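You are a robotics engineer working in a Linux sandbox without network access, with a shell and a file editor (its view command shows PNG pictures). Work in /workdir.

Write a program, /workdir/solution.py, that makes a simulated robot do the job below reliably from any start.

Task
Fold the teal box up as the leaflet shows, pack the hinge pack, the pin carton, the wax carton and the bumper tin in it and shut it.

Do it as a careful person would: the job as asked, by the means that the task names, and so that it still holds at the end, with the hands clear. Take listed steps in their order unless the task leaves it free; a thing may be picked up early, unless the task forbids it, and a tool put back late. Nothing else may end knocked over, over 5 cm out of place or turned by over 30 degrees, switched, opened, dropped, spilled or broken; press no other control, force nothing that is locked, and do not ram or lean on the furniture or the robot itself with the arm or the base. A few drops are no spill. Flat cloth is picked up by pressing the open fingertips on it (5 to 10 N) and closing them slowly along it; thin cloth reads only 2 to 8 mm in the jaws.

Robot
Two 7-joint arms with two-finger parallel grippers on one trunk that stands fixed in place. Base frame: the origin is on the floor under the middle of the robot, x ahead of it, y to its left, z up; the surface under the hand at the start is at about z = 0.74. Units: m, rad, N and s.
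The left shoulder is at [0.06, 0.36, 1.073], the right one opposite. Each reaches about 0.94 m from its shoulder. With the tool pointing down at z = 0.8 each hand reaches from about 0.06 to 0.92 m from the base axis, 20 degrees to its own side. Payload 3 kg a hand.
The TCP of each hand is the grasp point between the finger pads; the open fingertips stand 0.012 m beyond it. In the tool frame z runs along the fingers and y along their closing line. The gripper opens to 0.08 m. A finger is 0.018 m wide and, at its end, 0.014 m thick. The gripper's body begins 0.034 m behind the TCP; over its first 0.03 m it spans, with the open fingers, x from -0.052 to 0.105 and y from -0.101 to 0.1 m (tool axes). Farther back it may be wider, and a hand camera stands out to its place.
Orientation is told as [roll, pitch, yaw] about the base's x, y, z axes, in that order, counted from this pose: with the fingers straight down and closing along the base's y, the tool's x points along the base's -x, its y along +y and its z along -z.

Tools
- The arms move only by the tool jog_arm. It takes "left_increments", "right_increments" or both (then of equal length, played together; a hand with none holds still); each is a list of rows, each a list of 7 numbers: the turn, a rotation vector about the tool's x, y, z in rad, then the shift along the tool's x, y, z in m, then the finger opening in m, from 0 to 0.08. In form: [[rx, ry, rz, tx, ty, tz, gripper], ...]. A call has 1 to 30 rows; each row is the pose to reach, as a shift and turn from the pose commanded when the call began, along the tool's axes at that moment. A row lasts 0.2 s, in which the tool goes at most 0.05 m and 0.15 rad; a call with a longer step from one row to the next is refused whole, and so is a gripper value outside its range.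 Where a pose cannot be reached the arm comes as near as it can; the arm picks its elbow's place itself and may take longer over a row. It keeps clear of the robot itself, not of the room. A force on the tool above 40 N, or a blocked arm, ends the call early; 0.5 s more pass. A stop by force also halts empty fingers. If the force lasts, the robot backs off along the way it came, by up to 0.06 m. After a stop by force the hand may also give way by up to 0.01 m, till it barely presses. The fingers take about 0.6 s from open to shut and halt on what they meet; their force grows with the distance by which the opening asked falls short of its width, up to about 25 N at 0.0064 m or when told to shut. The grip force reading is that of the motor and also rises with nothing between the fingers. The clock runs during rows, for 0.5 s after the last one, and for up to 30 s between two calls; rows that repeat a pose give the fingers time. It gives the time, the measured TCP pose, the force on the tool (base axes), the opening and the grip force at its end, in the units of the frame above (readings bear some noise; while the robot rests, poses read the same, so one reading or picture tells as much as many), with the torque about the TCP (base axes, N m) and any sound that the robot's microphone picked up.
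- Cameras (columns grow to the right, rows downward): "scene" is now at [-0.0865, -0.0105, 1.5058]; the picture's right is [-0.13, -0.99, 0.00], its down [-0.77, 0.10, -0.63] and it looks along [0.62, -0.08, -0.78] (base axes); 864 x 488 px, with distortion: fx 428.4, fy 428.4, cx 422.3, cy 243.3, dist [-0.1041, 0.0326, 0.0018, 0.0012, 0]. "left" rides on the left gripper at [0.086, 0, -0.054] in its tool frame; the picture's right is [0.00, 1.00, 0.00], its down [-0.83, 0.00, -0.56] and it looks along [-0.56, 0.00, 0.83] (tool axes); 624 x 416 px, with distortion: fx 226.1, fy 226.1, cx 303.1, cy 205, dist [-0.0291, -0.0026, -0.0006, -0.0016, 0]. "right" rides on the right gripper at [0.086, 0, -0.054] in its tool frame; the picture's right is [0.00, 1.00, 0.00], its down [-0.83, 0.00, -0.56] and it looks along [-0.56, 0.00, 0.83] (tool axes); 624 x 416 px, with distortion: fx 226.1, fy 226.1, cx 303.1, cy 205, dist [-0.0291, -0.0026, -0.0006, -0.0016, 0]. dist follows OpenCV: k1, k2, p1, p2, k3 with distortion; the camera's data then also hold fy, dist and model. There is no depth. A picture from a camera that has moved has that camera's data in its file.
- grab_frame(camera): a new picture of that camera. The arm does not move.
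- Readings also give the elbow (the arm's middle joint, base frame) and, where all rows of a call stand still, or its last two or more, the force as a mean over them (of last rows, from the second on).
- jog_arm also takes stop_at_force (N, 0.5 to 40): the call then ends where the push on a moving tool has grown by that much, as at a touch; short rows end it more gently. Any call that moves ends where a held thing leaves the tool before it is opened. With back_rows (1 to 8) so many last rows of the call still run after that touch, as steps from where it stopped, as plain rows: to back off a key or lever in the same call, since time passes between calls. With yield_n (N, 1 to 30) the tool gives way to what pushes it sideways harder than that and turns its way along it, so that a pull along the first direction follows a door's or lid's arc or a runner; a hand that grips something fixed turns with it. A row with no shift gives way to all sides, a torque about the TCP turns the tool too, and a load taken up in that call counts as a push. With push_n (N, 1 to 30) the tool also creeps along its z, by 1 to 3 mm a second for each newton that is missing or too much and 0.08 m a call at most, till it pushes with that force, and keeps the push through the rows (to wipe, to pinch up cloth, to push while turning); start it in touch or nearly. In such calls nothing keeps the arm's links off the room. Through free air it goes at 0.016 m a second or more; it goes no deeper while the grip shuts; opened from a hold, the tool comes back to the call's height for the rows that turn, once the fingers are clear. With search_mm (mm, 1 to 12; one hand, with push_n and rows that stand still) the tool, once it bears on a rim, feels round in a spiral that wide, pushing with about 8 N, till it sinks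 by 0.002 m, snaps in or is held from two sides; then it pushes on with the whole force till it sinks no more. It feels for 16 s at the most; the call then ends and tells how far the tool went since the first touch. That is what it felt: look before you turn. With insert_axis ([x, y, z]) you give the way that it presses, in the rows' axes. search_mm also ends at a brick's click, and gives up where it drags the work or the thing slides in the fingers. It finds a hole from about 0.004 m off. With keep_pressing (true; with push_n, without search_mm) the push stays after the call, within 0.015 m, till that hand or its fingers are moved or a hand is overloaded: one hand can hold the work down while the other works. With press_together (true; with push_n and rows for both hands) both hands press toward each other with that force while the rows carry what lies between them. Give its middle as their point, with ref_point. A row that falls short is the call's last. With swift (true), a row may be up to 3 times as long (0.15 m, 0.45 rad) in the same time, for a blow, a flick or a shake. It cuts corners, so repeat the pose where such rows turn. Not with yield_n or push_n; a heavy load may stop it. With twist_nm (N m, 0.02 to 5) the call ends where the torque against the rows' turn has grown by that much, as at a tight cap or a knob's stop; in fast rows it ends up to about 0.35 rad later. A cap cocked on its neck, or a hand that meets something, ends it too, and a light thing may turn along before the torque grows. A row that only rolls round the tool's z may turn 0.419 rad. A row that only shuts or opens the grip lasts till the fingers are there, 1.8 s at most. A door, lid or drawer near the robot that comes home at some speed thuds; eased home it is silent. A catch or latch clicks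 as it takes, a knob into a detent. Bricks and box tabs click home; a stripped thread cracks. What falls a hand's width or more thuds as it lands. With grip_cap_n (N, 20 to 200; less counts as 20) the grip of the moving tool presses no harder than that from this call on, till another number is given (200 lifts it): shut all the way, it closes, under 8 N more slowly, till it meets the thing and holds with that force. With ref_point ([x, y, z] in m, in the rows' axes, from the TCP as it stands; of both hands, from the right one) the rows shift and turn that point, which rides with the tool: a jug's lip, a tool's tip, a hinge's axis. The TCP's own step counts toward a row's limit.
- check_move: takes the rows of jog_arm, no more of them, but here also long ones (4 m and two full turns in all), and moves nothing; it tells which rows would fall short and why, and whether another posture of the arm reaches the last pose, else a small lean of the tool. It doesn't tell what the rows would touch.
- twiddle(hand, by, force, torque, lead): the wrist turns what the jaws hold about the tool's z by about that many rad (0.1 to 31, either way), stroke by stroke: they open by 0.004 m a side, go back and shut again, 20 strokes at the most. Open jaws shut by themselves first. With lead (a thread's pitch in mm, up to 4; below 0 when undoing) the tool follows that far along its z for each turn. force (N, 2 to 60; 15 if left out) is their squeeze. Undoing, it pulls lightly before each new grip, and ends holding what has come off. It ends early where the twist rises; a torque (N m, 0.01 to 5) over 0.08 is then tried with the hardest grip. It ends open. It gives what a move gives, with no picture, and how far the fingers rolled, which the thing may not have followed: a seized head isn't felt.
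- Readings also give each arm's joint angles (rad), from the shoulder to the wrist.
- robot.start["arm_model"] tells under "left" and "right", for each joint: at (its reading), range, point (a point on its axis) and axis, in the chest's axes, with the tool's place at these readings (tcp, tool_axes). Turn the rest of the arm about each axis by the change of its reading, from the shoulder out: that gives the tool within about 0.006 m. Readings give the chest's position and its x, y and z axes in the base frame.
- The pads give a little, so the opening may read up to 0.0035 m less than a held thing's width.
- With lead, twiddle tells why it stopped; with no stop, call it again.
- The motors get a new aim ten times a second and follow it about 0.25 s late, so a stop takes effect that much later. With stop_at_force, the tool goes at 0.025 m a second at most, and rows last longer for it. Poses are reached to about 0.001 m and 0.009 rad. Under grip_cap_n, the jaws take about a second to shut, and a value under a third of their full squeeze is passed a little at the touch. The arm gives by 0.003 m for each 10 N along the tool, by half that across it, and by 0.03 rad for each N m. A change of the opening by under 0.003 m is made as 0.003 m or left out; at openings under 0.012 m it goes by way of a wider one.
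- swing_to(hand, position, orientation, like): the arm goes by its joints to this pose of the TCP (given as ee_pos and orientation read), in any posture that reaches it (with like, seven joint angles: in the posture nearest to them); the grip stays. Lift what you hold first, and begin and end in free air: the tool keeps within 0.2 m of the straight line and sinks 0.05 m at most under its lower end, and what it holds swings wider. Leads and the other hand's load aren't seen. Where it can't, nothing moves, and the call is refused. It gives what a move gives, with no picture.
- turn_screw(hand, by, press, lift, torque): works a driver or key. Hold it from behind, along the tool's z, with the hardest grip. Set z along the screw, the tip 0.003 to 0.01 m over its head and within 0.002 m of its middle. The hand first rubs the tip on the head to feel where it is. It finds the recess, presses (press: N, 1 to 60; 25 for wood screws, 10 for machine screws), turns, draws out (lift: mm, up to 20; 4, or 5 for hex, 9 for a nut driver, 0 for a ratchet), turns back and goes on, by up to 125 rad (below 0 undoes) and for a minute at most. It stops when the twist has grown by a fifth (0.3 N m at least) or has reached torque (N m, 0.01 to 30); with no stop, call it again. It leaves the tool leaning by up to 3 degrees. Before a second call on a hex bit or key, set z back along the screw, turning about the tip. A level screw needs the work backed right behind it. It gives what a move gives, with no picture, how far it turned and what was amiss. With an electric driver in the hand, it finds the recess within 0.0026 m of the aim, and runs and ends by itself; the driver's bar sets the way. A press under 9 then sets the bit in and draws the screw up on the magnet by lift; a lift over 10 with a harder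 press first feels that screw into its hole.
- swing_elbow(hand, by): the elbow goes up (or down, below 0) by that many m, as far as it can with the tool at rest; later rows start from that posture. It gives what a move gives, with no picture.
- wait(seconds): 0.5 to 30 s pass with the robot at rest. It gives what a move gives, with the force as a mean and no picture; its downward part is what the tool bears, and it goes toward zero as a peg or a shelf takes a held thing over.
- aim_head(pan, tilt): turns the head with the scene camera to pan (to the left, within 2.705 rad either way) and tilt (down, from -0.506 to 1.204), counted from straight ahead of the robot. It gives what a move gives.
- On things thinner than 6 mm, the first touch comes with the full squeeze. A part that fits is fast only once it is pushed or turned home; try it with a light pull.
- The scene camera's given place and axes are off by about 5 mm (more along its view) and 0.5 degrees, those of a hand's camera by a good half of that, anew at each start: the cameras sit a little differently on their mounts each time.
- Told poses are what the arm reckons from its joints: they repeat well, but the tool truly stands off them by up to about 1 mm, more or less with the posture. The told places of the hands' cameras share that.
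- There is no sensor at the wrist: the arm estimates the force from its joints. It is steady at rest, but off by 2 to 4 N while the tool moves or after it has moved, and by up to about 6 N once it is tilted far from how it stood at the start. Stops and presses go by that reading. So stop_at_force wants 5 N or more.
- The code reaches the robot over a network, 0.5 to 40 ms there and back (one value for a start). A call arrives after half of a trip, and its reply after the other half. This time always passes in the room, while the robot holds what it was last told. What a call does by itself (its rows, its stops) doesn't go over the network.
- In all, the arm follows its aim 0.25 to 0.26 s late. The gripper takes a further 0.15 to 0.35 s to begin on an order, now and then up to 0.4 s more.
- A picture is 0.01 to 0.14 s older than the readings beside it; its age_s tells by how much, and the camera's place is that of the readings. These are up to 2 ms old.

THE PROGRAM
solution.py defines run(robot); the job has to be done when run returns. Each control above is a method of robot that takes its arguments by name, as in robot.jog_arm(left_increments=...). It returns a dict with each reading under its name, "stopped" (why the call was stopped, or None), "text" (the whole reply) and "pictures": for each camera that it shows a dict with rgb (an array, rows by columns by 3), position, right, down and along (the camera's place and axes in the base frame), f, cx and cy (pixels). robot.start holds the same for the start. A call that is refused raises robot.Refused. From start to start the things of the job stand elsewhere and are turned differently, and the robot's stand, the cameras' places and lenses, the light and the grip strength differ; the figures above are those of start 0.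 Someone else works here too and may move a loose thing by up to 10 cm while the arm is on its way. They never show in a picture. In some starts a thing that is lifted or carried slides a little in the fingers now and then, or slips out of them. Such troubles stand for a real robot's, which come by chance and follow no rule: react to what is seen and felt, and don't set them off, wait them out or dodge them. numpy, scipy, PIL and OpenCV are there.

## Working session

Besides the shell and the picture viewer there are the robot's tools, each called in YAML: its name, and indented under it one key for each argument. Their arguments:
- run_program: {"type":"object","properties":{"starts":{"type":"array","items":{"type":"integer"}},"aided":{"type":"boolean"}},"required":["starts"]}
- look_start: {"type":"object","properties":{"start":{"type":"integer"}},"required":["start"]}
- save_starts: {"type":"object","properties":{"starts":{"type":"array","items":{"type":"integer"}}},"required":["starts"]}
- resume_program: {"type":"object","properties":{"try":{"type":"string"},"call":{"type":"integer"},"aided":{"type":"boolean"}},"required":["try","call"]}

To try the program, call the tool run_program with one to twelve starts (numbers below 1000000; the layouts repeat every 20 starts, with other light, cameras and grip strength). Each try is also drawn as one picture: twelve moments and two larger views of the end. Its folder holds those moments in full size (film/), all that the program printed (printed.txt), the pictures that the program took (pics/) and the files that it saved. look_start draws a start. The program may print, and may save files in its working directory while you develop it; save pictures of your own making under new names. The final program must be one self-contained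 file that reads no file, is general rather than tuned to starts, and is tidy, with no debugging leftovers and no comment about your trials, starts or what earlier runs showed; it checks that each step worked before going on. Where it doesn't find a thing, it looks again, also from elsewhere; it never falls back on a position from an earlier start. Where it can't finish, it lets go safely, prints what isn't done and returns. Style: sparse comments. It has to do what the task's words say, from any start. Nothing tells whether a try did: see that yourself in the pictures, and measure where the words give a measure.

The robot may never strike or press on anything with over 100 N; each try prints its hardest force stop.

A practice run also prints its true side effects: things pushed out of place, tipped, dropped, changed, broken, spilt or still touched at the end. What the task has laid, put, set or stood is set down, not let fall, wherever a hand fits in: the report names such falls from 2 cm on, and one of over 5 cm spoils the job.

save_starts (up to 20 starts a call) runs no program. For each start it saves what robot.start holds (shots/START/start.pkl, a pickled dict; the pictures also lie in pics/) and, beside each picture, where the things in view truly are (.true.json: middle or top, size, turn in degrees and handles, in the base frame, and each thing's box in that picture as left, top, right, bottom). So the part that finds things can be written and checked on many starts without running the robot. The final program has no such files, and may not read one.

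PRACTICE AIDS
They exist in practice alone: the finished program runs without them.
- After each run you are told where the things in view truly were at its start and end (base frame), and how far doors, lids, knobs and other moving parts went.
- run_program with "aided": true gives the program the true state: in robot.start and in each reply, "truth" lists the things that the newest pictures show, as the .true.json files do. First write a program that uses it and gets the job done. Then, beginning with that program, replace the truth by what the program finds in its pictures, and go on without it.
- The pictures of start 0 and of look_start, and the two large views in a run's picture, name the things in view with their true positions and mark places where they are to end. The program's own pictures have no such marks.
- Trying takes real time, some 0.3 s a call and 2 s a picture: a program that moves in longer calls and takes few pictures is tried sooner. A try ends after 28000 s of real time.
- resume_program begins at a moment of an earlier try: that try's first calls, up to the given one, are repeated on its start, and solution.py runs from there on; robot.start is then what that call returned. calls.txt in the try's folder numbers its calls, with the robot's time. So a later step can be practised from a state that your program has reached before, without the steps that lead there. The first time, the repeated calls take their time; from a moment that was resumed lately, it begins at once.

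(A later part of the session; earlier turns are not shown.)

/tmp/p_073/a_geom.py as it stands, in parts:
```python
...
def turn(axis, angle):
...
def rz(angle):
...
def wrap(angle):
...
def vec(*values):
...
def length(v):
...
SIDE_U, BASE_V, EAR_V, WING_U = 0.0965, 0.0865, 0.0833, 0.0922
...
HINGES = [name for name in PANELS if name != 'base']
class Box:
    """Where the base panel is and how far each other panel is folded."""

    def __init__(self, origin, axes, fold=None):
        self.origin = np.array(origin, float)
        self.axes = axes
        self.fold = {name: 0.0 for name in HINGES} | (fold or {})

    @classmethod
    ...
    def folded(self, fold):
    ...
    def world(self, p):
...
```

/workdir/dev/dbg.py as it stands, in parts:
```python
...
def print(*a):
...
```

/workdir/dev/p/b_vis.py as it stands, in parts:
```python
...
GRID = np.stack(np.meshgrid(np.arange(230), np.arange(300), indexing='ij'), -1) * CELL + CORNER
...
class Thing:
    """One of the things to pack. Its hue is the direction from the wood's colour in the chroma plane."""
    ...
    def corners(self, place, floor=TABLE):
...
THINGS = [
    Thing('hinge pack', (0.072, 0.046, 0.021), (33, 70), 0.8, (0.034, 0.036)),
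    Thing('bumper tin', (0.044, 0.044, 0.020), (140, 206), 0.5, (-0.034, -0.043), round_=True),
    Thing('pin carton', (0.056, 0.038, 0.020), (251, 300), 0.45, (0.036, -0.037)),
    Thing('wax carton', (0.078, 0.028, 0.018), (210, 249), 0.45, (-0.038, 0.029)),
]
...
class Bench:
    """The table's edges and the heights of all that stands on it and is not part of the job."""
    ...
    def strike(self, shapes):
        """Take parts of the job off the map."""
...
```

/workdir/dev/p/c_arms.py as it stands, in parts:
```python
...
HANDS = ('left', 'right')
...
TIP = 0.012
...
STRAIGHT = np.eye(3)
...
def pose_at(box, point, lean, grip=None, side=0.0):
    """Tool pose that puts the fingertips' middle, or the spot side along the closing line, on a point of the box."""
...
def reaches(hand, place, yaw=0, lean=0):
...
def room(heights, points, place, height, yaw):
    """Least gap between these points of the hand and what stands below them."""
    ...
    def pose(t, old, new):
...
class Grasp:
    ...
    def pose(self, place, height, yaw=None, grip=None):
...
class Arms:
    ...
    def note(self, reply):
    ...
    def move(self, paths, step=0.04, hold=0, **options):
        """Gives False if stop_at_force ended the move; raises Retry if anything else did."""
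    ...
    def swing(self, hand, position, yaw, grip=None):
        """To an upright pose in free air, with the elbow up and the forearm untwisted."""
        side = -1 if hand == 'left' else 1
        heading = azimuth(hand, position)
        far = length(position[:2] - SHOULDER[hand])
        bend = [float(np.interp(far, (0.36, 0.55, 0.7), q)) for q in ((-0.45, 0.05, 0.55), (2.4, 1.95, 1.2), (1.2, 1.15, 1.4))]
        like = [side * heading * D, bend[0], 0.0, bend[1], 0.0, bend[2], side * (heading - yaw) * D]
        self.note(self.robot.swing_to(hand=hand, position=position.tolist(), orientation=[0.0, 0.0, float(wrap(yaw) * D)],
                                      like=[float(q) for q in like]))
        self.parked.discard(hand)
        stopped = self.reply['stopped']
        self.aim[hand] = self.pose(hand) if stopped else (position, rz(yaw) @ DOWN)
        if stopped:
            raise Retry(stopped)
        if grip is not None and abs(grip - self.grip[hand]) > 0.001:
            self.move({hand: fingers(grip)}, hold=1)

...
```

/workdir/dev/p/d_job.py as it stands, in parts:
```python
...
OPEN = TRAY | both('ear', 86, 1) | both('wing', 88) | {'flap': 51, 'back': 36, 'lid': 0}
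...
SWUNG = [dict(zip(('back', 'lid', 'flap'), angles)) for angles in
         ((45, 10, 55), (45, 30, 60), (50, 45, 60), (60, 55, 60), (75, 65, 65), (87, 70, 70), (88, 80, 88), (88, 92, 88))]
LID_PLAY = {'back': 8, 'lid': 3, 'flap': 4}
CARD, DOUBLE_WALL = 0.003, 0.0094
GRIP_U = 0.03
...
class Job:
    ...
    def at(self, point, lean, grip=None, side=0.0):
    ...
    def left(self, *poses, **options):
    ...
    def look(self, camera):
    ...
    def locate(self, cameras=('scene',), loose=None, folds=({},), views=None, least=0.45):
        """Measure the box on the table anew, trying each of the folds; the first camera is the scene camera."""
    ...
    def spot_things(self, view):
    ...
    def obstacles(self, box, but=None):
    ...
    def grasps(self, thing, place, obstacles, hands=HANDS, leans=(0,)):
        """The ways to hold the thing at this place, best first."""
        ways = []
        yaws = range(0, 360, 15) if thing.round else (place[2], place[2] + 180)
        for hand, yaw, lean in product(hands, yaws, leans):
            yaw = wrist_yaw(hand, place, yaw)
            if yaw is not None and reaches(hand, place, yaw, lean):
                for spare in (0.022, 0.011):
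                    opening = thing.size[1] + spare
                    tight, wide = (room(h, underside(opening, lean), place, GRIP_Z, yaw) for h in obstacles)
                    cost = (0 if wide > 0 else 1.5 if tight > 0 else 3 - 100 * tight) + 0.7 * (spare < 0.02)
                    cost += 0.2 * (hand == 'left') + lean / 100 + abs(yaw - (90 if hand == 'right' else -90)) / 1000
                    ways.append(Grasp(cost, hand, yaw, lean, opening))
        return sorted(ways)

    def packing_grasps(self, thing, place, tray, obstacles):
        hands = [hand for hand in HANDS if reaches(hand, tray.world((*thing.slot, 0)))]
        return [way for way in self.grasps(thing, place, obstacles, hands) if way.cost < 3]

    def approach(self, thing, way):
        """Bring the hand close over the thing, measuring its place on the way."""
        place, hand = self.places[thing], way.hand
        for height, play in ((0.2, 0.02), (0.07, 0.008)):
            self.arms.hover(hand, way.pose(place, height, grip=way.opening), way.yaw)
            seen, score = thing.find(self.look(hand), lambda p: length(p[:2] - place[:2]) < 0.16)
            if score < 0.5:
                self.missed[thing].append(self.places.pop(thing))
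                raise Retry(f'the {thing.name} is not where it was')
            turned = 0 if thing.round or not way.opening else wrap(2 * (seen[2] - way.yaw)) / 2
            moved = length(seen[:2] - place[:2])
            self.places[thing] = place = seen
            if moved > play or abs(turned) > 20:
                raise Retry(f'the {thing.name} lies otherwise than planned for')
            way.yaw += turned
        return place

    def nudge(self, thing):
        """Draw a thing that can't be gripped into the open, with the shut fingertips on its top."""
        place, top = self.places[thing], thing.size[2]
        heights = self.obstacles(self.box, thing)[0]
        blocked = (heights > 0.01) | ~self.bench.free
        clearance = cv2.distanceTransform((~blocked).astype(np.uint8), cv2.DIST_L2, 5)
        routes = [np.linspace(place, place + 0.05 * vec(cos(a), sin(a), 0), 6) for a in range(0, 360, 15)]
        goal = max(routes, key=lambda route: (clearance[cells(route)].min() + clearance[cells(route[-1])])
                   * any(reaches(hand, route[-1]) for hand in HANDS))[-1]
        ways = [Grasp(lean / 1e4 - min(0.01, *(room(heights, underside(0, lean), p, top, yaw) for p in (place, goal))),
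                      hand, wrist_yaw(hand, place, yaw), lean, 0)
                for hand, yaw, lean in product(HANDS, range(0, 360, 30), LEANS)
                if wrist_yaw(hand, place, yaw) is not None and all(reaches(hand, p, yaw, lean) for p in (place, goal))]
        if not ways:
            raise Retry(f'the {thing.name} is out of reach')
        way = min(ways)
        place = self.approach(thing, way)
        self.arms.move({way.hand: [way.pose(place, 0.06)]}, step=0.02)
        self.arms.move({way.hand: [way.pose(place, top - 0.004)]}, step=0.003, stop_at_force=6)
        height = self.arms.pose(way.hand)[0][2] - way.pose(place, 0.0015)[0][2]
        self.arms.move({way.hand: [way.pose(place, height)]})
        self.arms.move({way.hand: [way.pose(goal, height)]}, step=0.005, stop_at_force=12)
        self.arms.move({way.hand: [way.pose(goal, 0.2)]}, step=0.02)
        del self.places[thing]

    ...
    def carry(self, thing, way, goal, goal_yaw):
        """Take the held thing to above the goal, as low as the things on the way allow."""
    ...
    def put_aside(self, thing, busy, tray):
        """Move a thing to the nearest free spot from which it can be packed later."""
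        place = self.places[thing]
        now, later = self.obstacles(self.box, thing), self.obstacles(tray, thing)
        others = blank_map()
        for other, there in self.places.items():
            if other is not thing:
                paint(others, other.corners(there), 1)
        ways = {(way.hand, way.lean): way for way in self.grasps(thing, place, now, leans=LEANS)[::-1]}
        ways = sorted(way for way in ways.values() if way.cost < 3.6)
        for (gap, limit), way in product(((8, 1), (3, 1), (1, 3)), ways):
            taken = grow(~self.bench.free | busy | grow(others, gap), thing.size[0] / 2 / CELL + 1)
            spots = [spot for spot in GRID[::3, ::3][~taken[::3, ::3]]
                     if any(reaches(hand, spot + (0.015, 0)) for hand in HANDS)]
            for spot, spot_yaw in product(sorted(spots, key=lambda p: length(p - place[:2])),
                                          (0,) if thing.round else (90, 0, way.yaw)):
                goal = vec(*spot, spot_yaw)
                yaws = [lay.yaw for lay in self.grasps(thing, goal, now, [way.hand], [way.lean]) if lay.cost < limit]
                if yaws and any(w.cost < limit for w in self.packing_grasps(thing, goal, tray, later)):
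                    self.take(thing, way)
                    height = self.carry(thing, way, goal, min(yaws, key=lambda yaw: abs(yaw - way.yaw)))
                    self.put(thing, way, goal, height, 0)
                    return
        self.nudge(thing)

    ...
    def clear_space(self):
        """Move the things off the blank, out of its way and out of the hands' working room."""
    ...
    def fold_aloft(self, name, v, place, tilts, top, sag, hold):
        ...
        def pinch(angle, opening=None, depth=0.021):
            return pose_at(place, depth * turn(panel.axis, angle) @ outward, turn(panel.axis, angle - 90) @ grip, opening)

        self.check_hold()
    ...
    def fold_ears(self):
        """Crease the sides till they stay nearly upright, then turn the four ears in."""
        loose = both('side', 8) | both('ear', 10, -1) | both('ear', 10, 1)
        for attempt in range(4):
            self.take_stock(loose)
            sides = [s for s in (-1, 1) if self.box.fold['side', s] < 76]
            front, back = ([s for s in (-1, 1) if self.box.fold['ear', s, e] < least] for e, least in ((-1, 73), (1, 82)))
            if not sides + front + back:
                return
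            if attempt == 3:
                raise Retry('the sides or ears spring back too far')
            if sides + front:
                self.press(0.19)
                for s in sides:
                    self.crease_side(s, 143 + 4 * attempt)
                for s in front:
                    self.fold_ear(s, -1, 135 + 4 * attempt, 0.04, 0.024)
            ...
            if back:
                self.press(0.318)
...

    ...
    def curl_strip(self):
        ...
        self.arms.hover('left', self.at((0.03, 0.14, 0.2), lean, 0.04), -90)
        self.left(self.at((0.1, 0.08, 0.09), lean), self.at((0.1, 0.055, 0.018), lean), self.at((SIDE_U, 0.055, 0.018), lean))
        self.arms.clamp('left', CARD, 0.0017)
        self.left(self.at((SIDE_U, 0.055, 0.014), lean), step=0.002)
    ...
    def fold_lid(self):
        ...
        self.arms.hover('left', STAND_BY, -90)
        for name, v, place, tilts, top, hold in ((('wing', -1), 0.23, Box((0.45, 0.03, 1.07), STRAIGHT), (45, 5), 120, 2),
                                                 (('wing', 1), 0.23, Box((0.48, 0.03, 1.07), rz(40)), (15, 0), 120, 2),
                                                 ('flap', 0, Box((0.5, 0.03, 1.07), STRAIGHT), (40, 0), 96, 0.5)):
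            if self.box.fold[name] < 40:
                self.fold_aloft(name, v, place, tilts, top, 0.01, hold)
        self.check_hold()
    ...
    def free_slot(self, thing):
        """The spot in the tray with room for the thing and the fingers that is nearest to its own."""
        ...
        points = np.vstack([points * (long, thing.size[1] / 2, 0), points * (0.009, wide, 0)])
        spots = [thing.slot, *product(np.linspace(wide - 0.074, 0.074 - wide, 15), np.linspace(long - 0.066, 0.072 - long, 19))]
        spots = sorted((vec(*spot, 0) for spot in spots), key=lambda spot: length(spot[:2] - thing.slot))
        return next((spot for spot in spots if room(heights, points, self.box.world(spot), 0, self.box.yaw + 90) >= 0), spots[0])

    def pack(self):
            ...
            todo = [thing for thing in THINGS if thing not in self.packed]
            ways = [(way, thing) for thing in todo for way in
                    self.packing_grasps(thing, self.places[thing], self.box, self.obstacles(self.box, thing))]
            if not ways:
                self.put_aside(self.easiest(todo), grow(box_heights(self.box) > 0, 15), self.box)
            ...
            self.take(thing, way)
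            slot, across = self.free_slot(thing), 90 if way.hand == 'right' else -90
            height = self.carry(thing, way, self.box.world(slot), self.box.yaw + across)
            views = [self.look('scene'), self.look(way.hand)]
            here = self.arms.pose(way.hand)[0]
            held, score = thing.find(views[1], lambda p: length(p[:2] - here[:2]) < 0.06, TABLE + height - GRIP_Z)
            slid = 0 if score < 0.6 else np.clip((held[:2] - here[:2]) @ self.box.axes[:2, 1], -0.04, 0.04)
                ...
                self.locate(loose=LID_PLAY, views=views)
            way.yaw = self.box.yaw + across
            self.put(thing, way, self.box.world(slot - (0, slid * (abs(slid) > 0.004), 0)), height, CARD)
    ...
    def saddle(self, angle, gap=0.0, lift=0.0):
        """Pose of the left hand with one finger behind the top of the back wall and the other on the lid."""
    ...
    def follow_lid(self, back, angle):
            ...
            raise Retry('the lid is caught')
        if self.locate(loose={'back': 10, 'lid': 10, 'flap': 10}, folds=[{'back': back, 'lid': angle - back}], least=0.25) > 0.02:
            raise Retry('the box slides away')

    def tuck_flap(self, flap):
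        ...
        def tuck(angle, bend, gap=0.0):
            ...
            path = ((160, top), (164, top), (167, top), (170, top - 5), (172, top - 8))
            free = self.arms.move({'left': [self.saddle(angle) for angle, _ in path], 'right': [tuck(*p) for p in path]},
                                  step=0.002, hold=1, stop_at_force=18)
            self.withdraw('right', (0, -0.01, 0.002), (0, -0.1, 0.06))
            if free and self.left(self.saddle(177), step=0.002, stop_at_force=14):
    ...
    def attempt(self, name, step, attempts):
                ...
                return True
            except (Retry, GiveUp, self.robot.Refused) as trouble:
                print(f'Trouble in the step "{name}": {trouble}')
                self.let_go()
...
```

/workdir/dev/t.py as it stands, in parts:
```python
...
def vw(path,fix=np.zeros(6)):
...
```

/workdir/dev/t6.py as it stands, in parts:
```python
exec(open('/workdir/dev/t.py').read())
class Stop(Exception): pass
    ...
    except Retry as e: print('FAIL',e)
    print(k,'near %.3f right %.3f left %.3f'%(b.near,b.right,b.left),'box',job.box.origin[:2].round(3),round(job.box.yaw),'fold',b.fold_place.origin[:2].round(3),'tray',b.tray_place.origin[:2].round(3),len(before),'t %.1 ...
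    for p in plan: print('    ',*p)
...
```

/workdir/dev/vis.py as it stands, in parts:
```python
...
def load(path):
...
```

```bash
cd /workdir && cp -r dev/p /tmp/p_074 && python - <<'E'
def sub(f,a,b,n=1):
    s=open(f).read(); assert s.count(a)==n,(f,a,s.count(a)); open(f,'w').write(s.replace(a,b))
B,C,J='dev/p/b_vis.py','dev/p/c_arms.py','dev/p/d_job.py'
sub(J,'''    def packing_grasps(self, thing, place, tray, obstacles):
        hands = [hand for hand in HANDS if reaches(hand, tray.world((*thing.slot, 0)))]
        return [way for way in self.grasps(thing, place, obstacles, hands) if way.cost < 3]

    def approach(self, thing, way):
''','''    def packing_grasps(self, thing, place, obstacles, limit=3):
        """Only the right hand packs: the left one would have to carry things high over the lid."""
        return [way for way in self.grasps(thing, place, obstacles, ['right']) if way.cost < limit]

    def approach(self, thing, way, looks=((0.2, 0.02), (0.07, 0.008))):
''')
sub(J,"        for height, play in ((0.2, 0.02), (0.07, 0.008)):\n","        for height, play in looks:\n")
sub(J,'''        place = self.approach(thing, way)
        self.arms.move({way.hand: [way.pose(place, 0.06)]}, step=0.02)
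''','''        place = self.approach(thing, way, [(0.2, 0.02)])
        self.arms.move({way.hand: [way.pose(place, 0.2), way.pose(place, 0.06)]}, step=0.02)
''')
sub(J,'''        for (gap, limit), way in product(((8, 1), (3, 1), (1, 3)), ways):''','''        for (gap, limit, packable), way in product(((8, 1, True), (3, 1, True), (1, 3, True), (3, 3, False)), ways):''')
sub(J,'''                     if any(reaches(hand, spot + (0.015, 0)) for hand in HANDS)]''','''                     if reaches(way.hand, spot, way.yaw) and reaches('right' if packable else way.hand, spot + (0.015, 0))]''')
sub(J,'''                if yaws and any(w.cost < limit for w in self.packing_grasps(thing, goal, tray, later)):''','''                if yaws and (not packable or self.packing_grasps(thing, goal, later, limit)):''')
sub(J,'''            ways = [(way, thing) for thing in todo for way in
                    self.packing_grasps(thing, self.places[thing], self.box, self.obstacles(self.box, thing))]
''','''            ways = [(way, thing) for thing in todo
                    for way in self.packing_grasps(thing, self.places[thing], self.obstacles(self.box, thing))]
''')
sub(J,'''            slot, across = self.free_slot(thing), 90 if way.hand == 'right' else -90
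            height = self.carry(thing, way, self.box.world(slot), self.box.yaw + across)
            views = [self.look('scene'), self.look(way.hand)]
            here = self.arms.pose(way.hand)[0]
''','''            slot = self.free_slot(thing)
            height = self.carry(thing, way, self.box.world(slot), self.box.yaw + 90)
            views = [self.look('scene'), self.look('right')]
            here = self.arms.pose('right')[0]
''')
sub(J,"way.yaw = self.box.yaw + across","way.yaw = self.box.yaw + 90")
sub(J,"            views = [self.look('scene'), self.look(way.hand)]\n","            views = [self.look('scene'), self.look('right')]\n")
E
cat > dev/t7.py <<'E'
exec(open('/workdir/dev/t.py').read())
import zlib,base64
class FR:
    Refused=KeyError
    def __init__(s): s.start=pickle.load(open('/workdir/shots/0/start.pkl','rb'))
runs={}
for d in sorted(glob.glob('/workdir/runs/0[67]*')):
    if glob.glob(d+'/state_*_fold_sides.txt') and glob.glob(d+'/state_*_survey.txt'): runs[int(d.split('start')[1])%20]=d
ims=[]
for k,d in sorted(runs.items()):
    if len(sys.argv)>1 and str(k) not in sys.argv[1:]: continue
    st=pickle.loads(zlib.decompress(base64.b64decode(open(sorted(glob.glob(d+'/state_*_fold_sides.txt'))[0]).read())))
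    view=vw(sorted(glob.glob(d+'/pics/*_scene.png'))[1],st['fixes']['scene'])
    job=Job(FR()); job.box=Box(*st['box']); job.bench=b=Bench(view,job.box)
    by={t.name:t for t in THINGS}; job.spot_things(view); job.places={by[n]:p for n,p in st['places'].items()}
    for t,p in job.places.items(): b.strike([t.corners(p)])
    plan=[]
    job.search_things=lambda:None; job.arms.park=lambda *a:None; job.locate=lambda *a,**k:0
    job.take=lambda thing,way:plan.append([thing.name[:3],way.hand[0],'c%.1f'%way.cost,'y%d'%way.yaw,'l%d'%way.lean,job.places[thing][:2].round(2)])
    def put(thing,way,goal,h,f):
        plan[-1]+= ['->','tray' if f else goal[:2].round(2),h]; job.places[thing]=vec(*goal[:2],way.yaw)
        if f: job.packed.add(thing)
    job.put=put
    job.arms.check_grip=lambda *a:None; job.let_go=lambda:None; job.settle_tray=lambda:None
    last=[]
    job.arms.move=lambda p,**k:last.append(p) or True
    job.approach=lambda t,w,*a:job.places[t]
    def nudge(t):
        p=job.places[t]; Job.nudge(job,t); (h,((pos,R,_),)),=last[-1].items(); job.places[t]=vec(*(pos+TIP*R[:,2])[:2],p[2])
        plan.append(['NUDGE',t.name[:3],h[0],p[:2].round(2),job.places[t][:2].round(2)])
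    job.nudge=nudge
    before=dict(job.places); t0=time.process_time()
    try: job.clear_space()
    except Retry as e: print('FAIL',e)
    print(k,d[-12:],'right %.3f left %.3f'%(b.right,b.left),'tray',b.tray_place.origin[:2].round(3),len(before),'t %.1f'%(time.process_time()-t0))
    print('   clear:','; '.join(' '.join(map(str,p)) for p in plan))
    tray=b.tray_place.folded(OPEN)
    keep=dict(job.places); job.box=tray; plan.clear(); job.look=lambda c:None; job.check_tray=lambda v:None
    f0=Thing.find; Thing.find=lambda *a:(None,0); t0=time.process_time()
    try: job.pack()
    except Retry as e: print('FAIL',e)
    Thing.find=f0
    print('   pack %.0fs:'%(time.process_time()-t0),'; '.join(' '.join(map(str,p)) for p in plan))
E
python dev/mk.py final && python dev/t7.py
```

```text
0 072_start100 right -0.343 left 0.256 tray [ 0.455 -0.21 ] 4 t 0.0
   clear: wax r c0.0 y103 l0 [0.62 0.09] -> [ 0.78 -0.11] 0.045
   pack 0s: wax r c0.0 y90 l0 [ 0.78 -0.11] -> tray 0.075; pin r c0.0 y120 l0 [ 0.68 -0.12] -> tray 0.075; hin r c1.5 y88 l0 [0.69 0.05] -> tray 0.075; bum r c0.4 y225 l30 [0.72 0.17] -> [0.66 0.12] 0.045; bum r c0.0 y90 l0 [0.66 0.12] -> tray 0.075
1 072_start101 right -0.339 left 0.260 tray [ 0.455 -0.209] 4 t 0.2
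   clear: bum r c0.0 y90 l0 [ 0.66 -0.02] -> [ 0.75 -0.09] 0.045; hin r c0.0 y107 l0 [ 0.67 -0.13] -> [ 0.71 -0.18] 0.045
   pack 0s: hin r c0.0 y90 l0 [ 0.71 -0.18] -> tray 0.075; bum r c0.0 y89 l0 [ 0.75 -0.09] -> tray 0.075; pin r c0.0 y95 l0 [0.75 0.  ] -> tray 0.075; NUDGE wax l [0.78 0.1 ] [0.73 0.08]; wax l c0.2 y-72 l0 [0.73 0.08] -> [0.7  0.07] 0.045; wax r c0.0 y90 l0 [0.7  0.07] -> tray 0.075
2 s/070_start2 right -0.339 left 0.248 tray [ 0.455 -0.209] 4 t 0.2
   clear: wax r c0.1 y165 l0 [0.64 0.14] -> [ 0.8  -0.17] 0.045; pin r c0.1 y170 l0 [ 0.7  -0.12] -> [ 0.71 -0.22] 0.045; hin r c3.5 y49 l0 [ 0.75 -0.  ] -> [ 0.78 -0.27] 0.045
   pack 0s: wax r c0.0 y90 l0 [ 0.8  -0.17] -> tray 0.075; hin r c0.7 y90 l0 [ 0.78 -0.27] -> tray 0.075; pin r c0.0 y89 l0 [ 0.71 -0.22] -> tray 0.075; bum l c0.3 y-90 l10 [0.74 0.18] -> [0.66 0.12] 0.045; bum r c0.0 y90 l0 [0.66 0.12] -> tray 0.075
3 s/062_start3 right -0.340 left 0.260 tray [ 0.477 -0.21 ] 4 t 0.0
   clear: 
   pack 0s: hin r c0.0 y94 l0 [ 0.78 -0.1 ] -> tray 0.075; pin r c0.0 y70 l0 [0.71 0.06] -> tray 0.075; bum r c0.3 y165 l20 [0.79 0.  ] -> [ 0.75 -0.02] 0.045; bum r c0.0 y90 l0 [ 0.75 -0.02] -> tray 0.075; wax l c0.3 y-119 l10 [0.7  0.18] -> [0.65 0.13] 0.045; wax r c0.0 y89 l0 [0.65 0.13] -> tray 0.15
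4 s/070_start4 right -0.437 left 0.156 tray [ 0.455 -0.274] 4 t 0.2
   clear: bum r c0.0 y90 l0 [0.66 0.09] -> [ 0.78 -0.2 ] 0.045; hin r c0.1 y159 l0 [ 0.61 -0.14] -> [ 0.72 -0.28] 0.045; pin r c3.5 y106 l0 [ 0.71 -0.14] -> [ 0.82 -0.28] 0.045
   pack 0s: pin r c0.0 y89 l0 [ 0.82 -0.28] -> tray 0.075; bum r c0.0 y90 l0 [ 0.78 -0.2 ] -> tray 0.075; hin r c0.0 y90 l0 [ 0.72 -0.28] -> tray 0.075; wax r c0.1 y166 l0 [0.7  0.01] -> tray 0.075
5 074_start105 right -0.388 left 0.212 tray [ 0.455 -0.218] 4 t 0.1
   clear: wax r c0.0 y92 l0 [ 0.6  -0.03] -> [ 0.72 -0.17] 0.045; hin r c0.1 y165 l0 [ 0.62 -0.12] -> [ 0.7  -0.29] 0.045
   pack 0s: wax r c0.0 y90 l0 [ 0.72 -0.17] -> tray 0.075; hin r c0.0 y90 l0 [ 0.7  -0.29] -> tray 0.075; pin r c0.0 y102 l0 [0.68 0.12] -> tray 0.075; bum r c0.0 y120 l0 [ 0.71 -0.07] -> tray 0.075
6 072_start106 right -0.392 left 0.204 tray [ 0.455 -0.226] 4 t 0.0
   clear: wax r c0.1 y7 l0 [0.72 0.02] -> [ 0.82 -0.26] 0.045
   pack 0s: wax r c0.0 y90 l0 [ 0.82 -0.26] -> tray 0.075; hin r c0.0 y131 l0 [ 0.72 -0.19] -> tray 0.075; pin r c0.2 y210 l10 [ 0.79 -0.05] -> [ 0.76 -0.05] 0.045; pin r c0.0 y90 l0 [ 0.76 -0.05] -> tray 0.075; bum l c0.4 y74 l0 [0.76 0.15] -> [0.69 0.08] 0.045; bum r c0.0 y90 l0 [0.69 0.08] -> tray 0.075
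7 s/070_start7 right -0.384 left 0.204 tray [ 0.455 -0.226] 4 t 0.1
   clear: bum r c0.0 y90 l0 [0.6  0.13] -> [0.68 0.09] 0.045
   pack 0s: hin r c0.0 y110 l0 [ 0.79 -0.14] -> tray 0.075; bum r c0.0 y120 l0 [0.68 0.09] -> tray 0.075; wax r c0.1 y140 l0 [ 0.72 -0.04] -> tray 0.075; pin l c0.2 y-95 l0 [0.76 0.09] -> [0.7  0.07] 0.045; pin r c0.0 y90 l0 [0.7  0.07] -> tray 0.075
8 074_start128 right -0.338 left 0.260 tray [ 0.455 -0.208] 4 t 0.1
   clear: wax r c0.1 y140 l0 [0.6  0.15] -> [ 0.74 -0.16] 0.045
   pack 0s: wax r c0.0 y90 l0 [ 0.74 -0.16] -> tray 0.075; bum r c0.0 y75 l0 [ 0.76 -0.06] -> tray 0.075; pin r c0.1 y3 l0 [0.69 0.02] -> tray 0.075; hin l c0.3 y-69 l10 [0.74 0.18] -> [0.66 0.12] 0.045; hin r c0.0 y90 l0 [0.66 0.12] -> tray 0.075
9 073_start129 right -0.440 left 0.148 tray [ 0.455 -0.282] 4 t 0.2
   clear: hin r c0.1 y29 l0 [ 0.65 -0.25] -> [ 0.71 -0.24] 0.045; wax r c1.6 y171 l0 [ 0.64 -0.12] -> [ 0.82 -0.26] 0.045; pin r c0.0 y107 l0 [ 0.59 -0.11] -> [ 0.7  -0.35] 0.045
   pack 0s: pin r c0.0 y90 l0 [ 0.7  -0.35] -> tray 0.075; wax r c0.0 y90 l0 [ 0.82 -0.26] -> tray 0.075; hin r c0.0 y90 l0 [ 0.71 -0.24] -> tray 0.075; bum r c0.1 y150 l0 [0.73 0.01] -> tray 0.075
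10 073_start130 right -0.440 left 0.144 tray [ 0.455 -0.286] 4 t 0.3
   clear: bum r c0.0 y90 l0 [0.58 0.05] -> [ 0.72 -0.03] 0.045; hin r c0.0 y55 l0 [ 0.62 -0.04] -> [ 0.75 -0.21] 0.045; wax r c0.0 y50 l0 [ 0.65 -0.18] -> [ 0.71 -0.33] 0.045
   pack 0s: wax r c0.0 y90 l0 [ 0.71 -0.33] -> tray 0.075; hin r c0.0 y90 l0 [ 0.75 -0.21] -> tray 0.075; pin r c0.0 y115 l0 [0.69 0.05] -> tray 0.075; bum r c0.1 y30 l0 [ 0.72 -0.03] -> tray 0.075
11 074_start111 right -0.340 left 0.252 tray [ 0.455 -0.21 ] 4 t 0.0
   clear: hin r c0.1 y164 l0 [0.7  0.05] -> [ 0.78 -0.15] 0.045
   pack 0s: hin r c0.0 y89 l0 [ 0.78 -0.15] -> tray 0.075; pin r c0.0 y88 l0 [ 0.67 -0.16] -> tray 0.075; wax r c0.1 y154 l0 [ 0.74 -0.05] -> tray 0.075; bum r c0.2 y180 l10 [0.69 0.14] -> [0.66 0.12] 0.045; bum r c0.0 y90 l0 [0.66 0.12] -> tray 0.075
12 074_start112 right -0.438 left 0.148 tray [ 0.455 -0.282] 4 t 0.1
   clear: wax r c0.1 y177 l0 [0.61 0.01] -> [ 0.81 -0.22] 0.045
   pack 0s: wax r c0.0 y90 l0 [ 0.81 -0.22] -> tray 0.075; pin r c0.0 y102 l0 [ 0.71 -0.19] -> tray 0.075; hin r c0.7 y105 l0 [ 0.69 -0.07] -> tray 0.075; bum r c0.7 y120 l0 [0.71 0.06] -> tray 0.075
13 073_start113 right -0.441 left 0.164 tray [ 0.455 -0.266] 4 t 0.1
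   clear: pin r c0.0 y68 l0 [ 0.6 -0. ] -> [ 0.74 -0.18] 0.045; hin r c0.1 y160 l0 [ 0.64 -0.14] -> [ 0.72 -0.08] 0.075
   pack 0s: pin r c0.0 y90 l0 [ 0.74 -0.18] -> tray 0.075; bum r c0.0 y90 l0 [0.68 0.11] -> tray 0.075; wax r c0.1 y40 l0 [0.71 0.02] -> tray 0.075; hin r c0.1 y0 l0 [ 0.72 -0.08] -> tray 0.075
14 074_start114 right -0.339 left 0.260 tray [ 0.455 -0.209] 4 t 0.0
   clear: 
   pack 0s: pin r c0.0 y65 l0 [0.69 0.02] -> tray 0.075; hin r c0.1 y30 l0 [ 0.76 -0.09] -> tray 0.075; bum r c0.2 y180 l10 [ 0.79 -0.  ] -> [ 0.75 -0.02] 0.045; bum r c0.0 y90 l0 [ 0.75 -0.02] -> tray 0.075; wax l c0.3 y-2 l0 [0.75 0.11] -> [0.7  0.07] 0.045; wax r c0.0 y90 l0 [0.7  0.07] -> tray 0.075
15 /070_start15 right -0.492 left 0.112 tray [ 0.455 -0.318] 4 t 0.2
   clear: bum r c0.0 y90 l0 [ 0.65 -0.14] -> [ 0.75 -0.15] 0.045; pin r c0.0 y96 l0 [ 0.62 -0.3 ] -> [ 0.7  -0.32] 0.045
   pack 0s: pin r c0.0 y90 l0 [ 0.7  -0.32] -> tray 0.075; bum r c0.0 y90 l0 [ 0.75 -0.15] -> tray 0.075; wax r c0.1 y23 l0 [ 0.74 -0.07] -> tray 0.075; hin r c0.1 y165 l0 [ 0.75 -0.24] -> tray 0.075
16 074_start116 right -0.337 left 0.256 tray [ 0.455 -0.207] 4 t 0.2
   clear: bum r c0.2 y180 l10 [0.64 0.17] -> [0.66 0.12] 0.045; hin r c0.8 y12 l0 [ 0.65 -0.01] -> [ 0.77 -0.11] 0.045
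   pack 0s: bum r c0.0 y90 l0 [0.66 0.12] -> tray 0.075; hin r c0.0 y90 l0 [ 0.77 -0.11] -> tray 0.075; pin r c0.1 y175 l0 [ 0.67 -0.09] -> tray 0.075; wax l c0.3 y-145 l0 [0.76 0.08] -> [0.71 0.04] 0.045; wax r c0.0 y90 l0 [0.71 0.04] -> tray 0.075
17 073_start117 right -0.437 left 0.160 tray [ 0.455 -0.27 ] 4 t 0.2
   clear: bum r c0.0 y89 l0 [0.63 0.09] -> [ 0.78 -0.14] 0.045; hin r c0.0 y107 l0 [ 0.71 -0.18] -> [ 0.76 -0.23] 0.045
   pack 0s: hin r c0.0 y89 l0 [ 0.76 -0.23] -> tray 0.075; bum r c0.0 y44 l0 [ 0.78 -0.14] -> tray 0.075; wax r c0.1 y32 l0 [ 0.76 -0.05] -> tray 0.075; pin r c0.2 y220 l10 [0.75 0.04] -> [0.72 0.02] 0.045; pin r c0.1 y0 l0 [0.72 0.02] -> tray 0.075
```

```bash
cd /workdir && sed -i "s|cost += 0.2 \* (hand == 'left') + lean / 100 + |cost += 0.05 * (hand == 'left') + lean / 50 + |" dev/p/d_job.py && python dev/mk.py final && python dev/t7.py 0 2 3 8 11 14 16 17 | grep -v right && python dev/mk.py from=074_start111:pack:3
```

```text
   clear: wax r c0.0 y103 l0 [0.62 0.09] -> [ 0.78 -0.11] 0.045
   pack 0s: wax r c0.0 y90 l0 [ 0.78 -0.11] -> tray 0.075; pin r c0.0 y120 l0 [ 0.68 -0.12] -> tray 0.075; hin r c1.5 y88 l0 [0.69 0.05] -> tray 0.075; bum l c0.5 y-135 l20 [0.72 0.17] -> [0.66 0.12] 0.045; bum r c0.0 y90 l0 [0.66 0.12] -> tray 0.075
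   clear: wax r c0.1 y165 l0 [0.64 0.14] -> [ 0.8  -0.17] 0.045; pin r c0.1 y170 l0 [ 0.7  -0.12] -> [ 0.71 -0.22] 0.045; hin r c3.5 y49 l0 [ 0.75 -0.  ] -> [ 0.78 -0.27] 0.045
   pack 0s: wax r c0.0 y90 l0 [ 0.8  -0.17] -> tray 0.075; hin r c0.7 y90 l0 [ 0.78 -0.27] -> tray 0.075; pin r c0.0 y89 l0 [ 0.71 -0.22] -> tray 0.075; bum l c0.2 y59 l0 [0.74 0.18] -> [0.66 0.12] 0.045; bum r c0.0 y90 l0 [0.66 0.12] -> tray 0.075
   clear: 
   pack 0s: hin r c0.0 y94 l0 [ 0.78 -0.1 ] -> tray 0.075; pin r c0.0 y70 l0 [0.71 0.06] -> tray 0.075; wax l c0.2 y61 l0 [0.7  0.18] -> [0.65 0.13] 0.045; wax r c0.0 y89 l0 [0.65 0.13] -> tray 0.15; bum l c0.4 y-195 l10 [0.79 0.  ] -> [0.74 0.01] 0.045; bum r c0.0 y90 l0 [0.74 0.01] -> tray 0.075
   clear: wax r c0.1 y140 l0 [0.6  0.15] -> [ 0.74 -0.16] 0.045
   pack 0s: wax r c0.0 y90 l0 [ 0.74 -0.16] -> tray 0.075; bum r c0.0 y75 l0 [ 0.76 -0.06] -> tray 0.075; pin r c0.1 y3 l0 [0.69 0.02] -> tray 0.075; hin l c0.3 y-69 l10 [0.74 0.18] -> [0.66 0.12] 0.045; hin r c0.0 y90 l0 [0.66 0.12] -> tray 0.075
   clear: hin r c0.1 y164 l0 [0.7  0.05] -> [ 0.78 -0.15] 0.045
   pack 0s: hin r c0.0 y89 l0 [ 0.78 -0.15] -> tray 0.075; pin r c0.0 y88 l0 [ 0.67 -0.16] -> tray 0.075; wax r c0.1 y154 l0 [ 0.74 -0.05] -> tray 0.075; bum l c0.1 y-89 l0 [0.69 0.14] -> [0.66 0.12] 0.045; bum r c0.0 y90 l0 [0.66 0.12] -> tray 0.075
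   clear: 
   pack 0s: pin r c0.0 y65 l0 [0.69 0.02] -> tray 0.075; hin r c0.1 y30 l0 [ 0.76 -0.09] -> tray 0.075; wax l c0.1 y-2 l0 [0.75 0.11] -> [0.7  0.07] 0.045; wax r c0.0 y90 l0 [0.7  0.07] -> tray 0.075; bum r c0.3 y180 l10 [ 0.79 -0.  ] -> [ 0.75 -0.02] 0.045; bum r c0.0 y90 l0 [ 0.75 -0.02] -> tray 0.075
   clear: bum l c0.1 y-90 l0 [0.64 0.17] -> [0.66 0.12] 0.045; hin r c0.8 y12 l0 [ 0.65 -0.01] -> [ 0.77 -0.11] 0.045
   pack 0s: bum r c0.0 y90 l0 [0.66 0.12] -> tray 0.075; hin r c0.0 y90 l0 [ 0.77 -0.11] -> tray 0.075; pin r c0.1 y175 l0 [ 0.67 -0.09] -> tray 0.075; wax l c0.1 y-145 l0 [0.76 0.08] -> [0.71 0.04] 0.045; wax r c0.0 y90 l0 [0.71 0.04] -> tray 0.075
   clear: bum r c0.0 y89 l0 [0.63 0.09] -> [ 0.78 -0.14] 0.045; hin r c0.0 y107 l0 [ 0.71 -0.18] -> [ 0.76 -0.23] 0.045
   pack 0s: hin r c0.0 y89 l0 [ 0.76 -0.23] -> tray 0.075; bum r c0.0 y44 l0 [ 0.78 -0.14] -> tray 0.075; wax r c0.1 y32 l0 [ 0.76 -0.05] -> tray 0.075; pin l c0.1 y-140 l0 [0.75 0.04] -> [0.72 0.02] 0.045; pin r c0.0 y90 l0 [0.72 0.02] -> tray 0.075
resume 074_start111 call 469
```

resume_program:
  try: "074_start111"
  call: 469
  aided: true

```text
start 111: the program ran to its end; ended at 1065 s after 108 calls; force stops 0; side effects: none; picture: runs/075_start111/film.png
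truly, at the start (base frame, m): teal box middle [0.433, -0.162, 0.742], turned -25.0 degrees; hinge pack middle [0.705, 0.048, 0.752], turned 168.0 degrees; teal box inside top [0.434, -0.161, 0.743], turned -25.0 degrees; pin carton middle [0.675, -0.157, 0.75], turned -92.0 degrees; wax carton middle [0.748, -0.046, 0.749], turned 155.0 degrees; bumper tin middle [0.686, 0.143, 0.75], turned 92.0 degrees; teal box right front ear middle [0.495, -0.315, 0.741], turned to 0.0 degrees (shut 90.0, open 0.0); leaflet middle [0.546, 0.342, 0.873], turned -5.0 degrees; teal box right side middle [0.543, -0.213, 0.742], turned to -0.0 degrees (shut 90.0, open 0.0); teal box lid flap middle [0.568, 0.127, 0.741], turned to 0.0 degrees (shut 90.0, open 0.0); leg socket middle [0.845, 0.142, 0.76], turned 0.0 degrees; leg socket middle [0.845, 0.228, 0.76], turned 0.0 degrees; leg socket middle [0.845, 0.056, 0.76], turned 0.0 degrees; teal box right lid wing middle [0.627, -0.009, 0.741], turned to -0.0 degrees (shut 90.0, open 0.0); teal box right back ear middle [0.589, -0.113, 0.742], turned to 0.0 degrees (shut 90.0, open 0.0); teal box lid middle [0.525, 0.035, 0.742], turned to -0.0 degrees (shut 90.0, open 0.0)
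truly, at the end (base frame, m): teal box middle [0.459, -0.229, 0.741], turned 0.0 degrees; hinge pack middle [0.493, -0.186, 0.753], turned 91.0 degrees; teal box inside top [0.459, -0.227, 0.743], turned 0.0 degrees; pin carton middle [0.497, -0.264, 0.753], turned -90.0 degrees; wax carton middle [0.422, -0.203, 0.752], turned 91.0 degrees; bumper tin middle [0.427, -0.272, 0.753], turned 42.0 degrees; leaflet middle [0.546, 0.342, 0.873], turned -5.0 degrees; teal box wall top middle [0.46, -0.313, 0.791], turned to 83.4 degrees (shut 90.0, open 0.0); teal box front wall middle [0.46, -0.316, 0.766], turned to 89.4 degrees (shut 90.0, open 0.0); teal box inner wall middle [0.46, -0.309, 0.767], turned to 95.7 degrees (shut 90.0, open 0.0); teal box lid flap middle [0.46, -0.304, 0.767], turned to 86.0 degrees (shut 90.0, open 0.0); teal box lid middle [0.459, -0.222, 0.789], turned to 93.8 degrees (shut 90.0, open 0.0); teal box left lid wing middle [0.367, -0.225, 0.77], turned to 90.6 degrees (shut 90.0, open 0.0); teal box left side middle [0.362, -0.23, 0.766], turned to 89.4 degrees (shut 90.0, open 0.0); teal box right lid wing middle [0.552, -0.224, 0.77], turned to 87.8 degrees (shut 90.0, open 0.0); teal box right side middle [0.556, -0.229, 0.766], turned to 89.4 degrees (shut 90.0, open 0.0)
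truly, parts that move: teal box right front ear turns from 90 (shut) to 0 (open) degrees: 0 at the start, -1.6 to 135.4 on the way, 89.6 at the end; teal box right side turns from 90 (shut) to 0 (open) degrees: -0 at the start, -0 to 135.6 on the way, 89.4 at the end; teal box lid flap turns from 90 (shut) to 0 (open) degrees: 0 at the start, 0 to 107.9 on the way, 86 at the end; teal box right lid wing turns from 90 (shut) to 0 (open) degrees: -0 at the start, -0.5 to 147.5 on the way, 87.8 at the end; teal box right back ear turns from 90 (shut) to 0 (open) degrees: 0 at the start, -1.7 to 148.7 on the way, 89.4 at the end; teal box lid turns from 90 (shut) to 0 (open) degrees: -0 at the start, -1.8 to 93.8 on the way, 93.8 at the end; teal box front wall turns from 90 (shut) to 0 (open) degrees: 0 at the start, -9.3 to 91.3 on the way, 89.4 at the end; teal box wall top turns from 90 (shut) to 0 (open) degrees: 0 at the start, -11.8 to 98.2 on the way, 83.4 at the end
The box is folded, packed and shut.
```

```bash
cd /workdir && grep -E "^--|STOP|!!|see bumper" runs/075_start111/log.txt | sed -E 's/ q=\[[^]]*\]//g' | cut -c1-150 | head -24; grep -n "doubt\|\bOPEN\b\|STRIP\b" dev/p/*.py | cut -c1-120 | head -20; awk 'length>120 {print FILENAME": "FNR": "length}' dev/p/*.py
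```

```text
-- settle_tray ()
   see bumper tin scene None 0.00 true [0.572, 0.044, 0.75] 42.0 0
   see bumper tin right [0.5711 0.0454 0.    ] 1.20 true [0.572, 0.044, 0.75] 42.0 0
-- nudge (<<run_path>.Thing object at 0x7f9e8c7eccd0>,)
   see bumper tin left [0.5744 0.0447 0.    ] 0.85 true [0.572, 0.044, 0.75] 42.0 0
#486 t=910 jog L p=[0.581 0.045 0.775] F=[-1.  2.  0.] g=0.0000/0 STOP stopped in row 14 (left hand): the force on the tool changed by as much as was 
   see bumper tin scene None 0.00 true [0.616, 0.057, 0.75] 42.0 0
   see bumper tin right [0.6157 0.0588 0.    ] 1.20 true [0.616, 0.057, 0.75] 42.0 0
-- nudge (<<run_path>.Thing object at 0x7f9e8c7eccd0>,)
   see bumper tin left [0.6159 0.0564 0.    ] 1.19 true [0.616, 0.057, 0.75] 42.0 0
#502 t=942 jog L p=[0.617 0.056 0.772] F=[-1.  1. -1.] g=0.0000/0 STOP stopped in row 15 (left hand): the force on the tool changed by as much as was 
   see bumper tin scene [0.6698 0.0717 0.    ] 0.72 true [0.663, 0.072, 0.75] 42.0 0
-- take bumper tin right c=0.0 yaw=90 lean=0 op=0.066 [0.6698 0.0717 0.    ]
   see bumper tin right [0.6634 0.0737 0.    ] 1.18 true [0.663, 0.072, 0.75] 42.0 0
   see bumper tin right [0.6635 0.0735 0.    ] 1.05 true [0.663, 0.072, 0.75] 42.0 0
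   see bumper tin right [ 0.424  -0.2485  0.    ] 1.10 true [0.424, -0.251, 0.842] 41.0 0
-- put bumper tin right yaw=90 [ 0.4235 -0.2484  0.74  ] 0.1 0.003
#524 t=982 jog R p=[ 0.424 -0.248  0.763] F=[-1. -0. -1.] g=0.0425/19 STOP stopped in row 7 (right hand): the force on the tool changed by as much as 
   see bumper tin right [ 0.4241 -0.2465  0.    ] 1.20 true [0.424, -0.25, 0.753] 41.0 0
-- settle_tray ()
!! The box is folded, packed and shut.
dev/p/b_vis.py:144:    The result carries the share of its edges that were found, and the doubt of each angle.
dev/p/b_vis.py:191:    box.doubt = dict(zip(HINGES, np.sqrt(np.diag(np.linalg.inv(normal)))[6:first] / D))
dev/p/d_job.py:17:STRIP = ('front', 'top', 'inner')
dev/p/d_job.py:19:OPEN = TRAY | both('ear', 86, 1) | both('wing', 88) | {'flap': 51, 'back': 36, 'lid': 0}
dev/p/d_job.py:20:CURLED = [dict(zip(STRIP, angles)) for angles in ((0, 0, 0), (45, 0, 0), (52, 58, 10), (52, 58, 46), (
dev/p/d_job.py:324:                self.put_aside(self.easiest(in_way), grow(busy, 2), self.bench.tray_place.folded(OPEN
dev/p/d_job.py:400:            guess = Box(IN_VIEW - (0, 0.007, 0.039), rx(-20), box.fold | dict.fromkeys(STRIP, -10))
dev/p/d_job.py:401:            loose |= dict.fromkeys(STRIP, 3)
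dev/p/d_job.py:564:        self.take_stock(dict.fromkeys(STRIP, 10), [{}, *CURLED, TRAY])
dev/p/c_arms.py: 197: 127
dev/p/c_arms.py: 199: 122
dev/p/d_job.py: 22: 122
dev/p/d_job.py: 289: 123
dev/p/d_job.py: 435: 122
dev/p/d_job.py: 542: 122
dev/p/d_job.py: 601: 126
dev/p/d_job.py: 696: 122
dev/p/d_job.py: 758: 128
dev/p/d_job.py: 760: 129
dev/p/d_job.py: 856: 130
dev/p/d_job.py: 873: 121
```

```bash
cd /workdir && python - <<'E'
def sub(f,a,b,n=1):
    s=open(f).read(); assert s.count(a)==n,(f,a,s.count(a)); open(f,'w').write(s.replace(a,b))
B,C,J='dev/p/b_vis.py','dev/p/c_arms.py','dev/p/d_job.py'
sub(B,"The result carries the share of its edges that were found, and the doubt of each angle.","The result carries the share of its edges that were found.")
sub(B,"    box.doubt = dict(zip(HINGES, np.sqrt(np.diag(np.linalg.inv(normal)))[6:first] / D))\n","")
sub('dev/p/a_geom.py',"""    def __init__(self, origin, axes, fold=None):
        self.origin = np.array(origin, float)
        self.axes = axes
""","""    def __init__(self, origin, axes, fold=None):
        self.origin = np.array(origin, float)
        self.axes = axes
        self.found = 0.0
""")
sub(C,"""        bend = [float(np.interp(far, (0.36, 0.55, 0.7), q)) for q in ((-0.45, 0.05, 0.55), (2.4, 1.95, 1.2), (1.2, 1.15, 1.4))]
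        like = [side * heading * D, bend[0], 0.0, bend[1], 0.0, bend[2], side * (heading - yaw) * D]
        self.note(self.robot.swing_to(hand=hand, position=position.tolist(), orientation=[0.0, 0.0, float(wrap(yaw) * D)],
                                      like=[float(q) for q in like]))
""","""        shoulder, elbow, wrist = (np.interp(far, (0.36, 0.55, 0.7), angles)
                                  for angles in ((-0.45, 0.05, 0.55), (2.4, 1.95, 1.2), (1.2, 1.15, 1.4)))
        like = vec(side * heading * D, shoulder, 0, elbow, 0, wrist, side * (heading - yaw) * D)
        self.note(self.robot.swing_to(hand=hand, position=position.tolist(), like=like.tolist(),
                                      orientation=vec(0, 0, wrap(yaw) * D).tolist()))
""")
sub(J,"""         ((45, 10, 55), (45, 30, 60), (50, 45, 60), (60, 55, 60), (75, 65, 65), (87, 70, 70), (88, 80, 88), (88, 92, 88))]
""","""         ((45, 10, 55), (45, 30, 60), (50, 45, 60), (60, 55, 60),
          (75, 65, 65), (87, 70, 70), (88, 80, 88), (88, 92, 88))]
""")
sub(J,"""            spots = [spot for spot in GRID[::3, ::3][~taken[::3, ::3]]
                     if reaches(way.hand, spot, way.yaw) and reaches('right' if packable else way.hand, spot + (0.015, 0))]
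""","""            spots = [spot for spot in GRID[::3, ::3][~taken[::3, ::3]]
                     if reaches(way.hand, spot) and reaches('right' if packable else way.hand, spot + (0.015, 0))]
""")
sub(J,"""            return pose_at(place, depth * turn(panel.axis, angle) @ outward, turn(panel.axis, angle - 90) @ grip, opening)
""","""            point = depth * turn(panel.axis, angle) @ outward
            return pose_at(place, point, turn(panel.axis, angle - 90) @ grip, opening)
""")
sub(J,"""            front, back = ([s for s in (-1, 1) if self.box.fold['ear', s, e] < least] for e, least in ((-1, 73), (1, 82)))
""","""            front = [s for s in (-1, 1) if self.box.fold['ear', s, -1] < 73]
            back = [s for s in (-1, 1) if self.box.fold['ear', s, 1] < 82]
""")
sub(J,"""        self.left(self.at((0.1, 0.08, 0.09), lean), self.at((0.1, 0.055, 0.018), lean), self.at((SIDE_U, 0.055, 0.018), lean))
""","""        self.left(*[self.at(p, lean) for p in ((0.1, 0.08, 0.09), (0.1, 0.055, 0.018), (SIDE_U, 0.055, 0.018))])
""")
sub(J,"""        for name, v, place, tilts, top, hold in ((('wing', -1), 0.23, Box((0.45, 0.03, 1.07), STRAIGHT), (45, 5), 120, 2),
                                                 (('wing', 1), 0.23, Box((0.48, 0.03, 1.07), rz(40)), (15, 0), 120, 2),
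                                                 ('flap', 0, Box((0.5, 0.03, 1.07), STRAIGHT), (40, 0), 96, 0.5)):
""","""        for name, v, place, tilts, top, hold in (
                (('wing', -1), 0.23, Box((0.45, 0.03, 1.07), STRAIGHT), (45, 5), 120, 2),
                (('wing', 1), 0.23, Box((0.48, 0.03, 1.07), rz(40)), (15, 0), 120, 2),
                ('flap', 0, Box((0.5, 0.03, 1.07), STRAIGHT), (40, 0), 96, 0.5)):
""")
sub(J,"""        spots = [thing.slot, *product(np.linspace(wide - 0.074, 0.074 - wide, 15), np.linspace(long - 0.066, 0.072 - long, 19))]
        spots = sorted((vec(*spot, 0) for spot in spots), key=lambda spot: length(spot[:2] - thing.slot))
        return next((spot for spot in spots if room(heights, points, self.box.world(spot), 0, self.box.yaw + 90) >= 0), spots[0])
""","""        others = product(np.linspace(wide - 0.074, 0.074 - wide, 15), np.linspace(long - 0.066, 0.072 - long, 19))
        spots = sorted((vec(*spot, 0) for spot in (thing.slot, *others)), key=lambda p: length(p[:2] - thing.slot))
        free = (spot for spot in spots if room(heights, points, self.box.world(spot), 0, self.box.yaw + 90) >= 0)
        return next(free, spots[0])
""")
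sub(J,"""        if self.locate(loose={'back': 10, 'lid': 10, 'flap': 10}, folds=[{'back': back, 'lid': angle - back}], least=0.25) > 0.02:
""","""        loose = {'back': 10, 'lid': 10, 'flap': 10}
        if self.locate(loose=loose, folds=[{'back': back, 'lid': angle - back}], least=0.25) > 0.02:
""")
sub(J,"""            free = self.arms.move({'left': [self.saddle(angle) for angle, _ in path], 'right': [tuck(*p) for p in path]},
                                  step=0.002, hold=1, stop_at_force=18)
""","""            together = {'left': [self.saddle(angle) for angle, _ in path], 'right': [tuck(*p) for p in path]}
            free = self.arms.move(together, step=0.002, hold=1, stop_at_force=18)
""")
sub(J,"""            except (Retry, GiveUp, self.robot.Refused) as trouble:
                print(f'Trouble in""","""            except (Retry, GiveUp, self.robot.Refused, ValueError, LookupError, cv2.error) as trouble:
                print(f'Trouble in""")
E
python dev/mk.py final && awk 'length>120 {print FNR": "length}' solution.py; python -m pyflakes solution.py 2>&1 | head; python - <<'E'
import ast,re
s=open('/workdir/solution.py').read(); t=ast.parse(s)
names=set()
for n in ast.walk(t):
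    if isinstance(n,(ast.FunctionDef,ast.ClassDef)): names.add(n.name)
for n in t.body:
    if isinstance(n,ast.Assign):
        for x in ast.walk(n.targets[0]):
            if isinstance(x,ast.Name): names.add(x.id)
print([n for n in names if len(re.findall(r'\b'+n+r'\b',s))<2])
print(len(s.splitlines()))
E
grep -n "#" solution.py | cut -c1-140; cp solution.py /tmp/final_a.py
```

```text
python3.13: No module named pyflakes
[]
1755
65:# ---------------------------------------------------------------- the card
177:# ---------------------------------------------------------------- seeing
577:        # The blank is folded with its front strip over the table's edge, the tray where both hands reach it.
596:# ---------------------------------------------------------------- moving
608:# The fingers close along u, and the camera points away from the other hand.
825:# ---------------------------------------------------------------- the job
913:    # ---- looking
941:            # A thing's place is kept unless the view is good enough to better it.
993:    # ---- carrying things
1155:    # ---- folding
1172:            # The fingertips creep over the card, and must not get as far as a slot or crease.
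1175:            # Near its shoulder a hand leans, so that the wrist stays bent.
1233:        # The flat blank droops, so only a slide in its own plane can be told.
1437:            # Small strokes let the strip slide down the finger instead of sticking to it.
1447:            # Leaning, the inner finger rises as it closes, which keeps the tabs from jamming on the base.
1561:    # ---- packing and shutting
```

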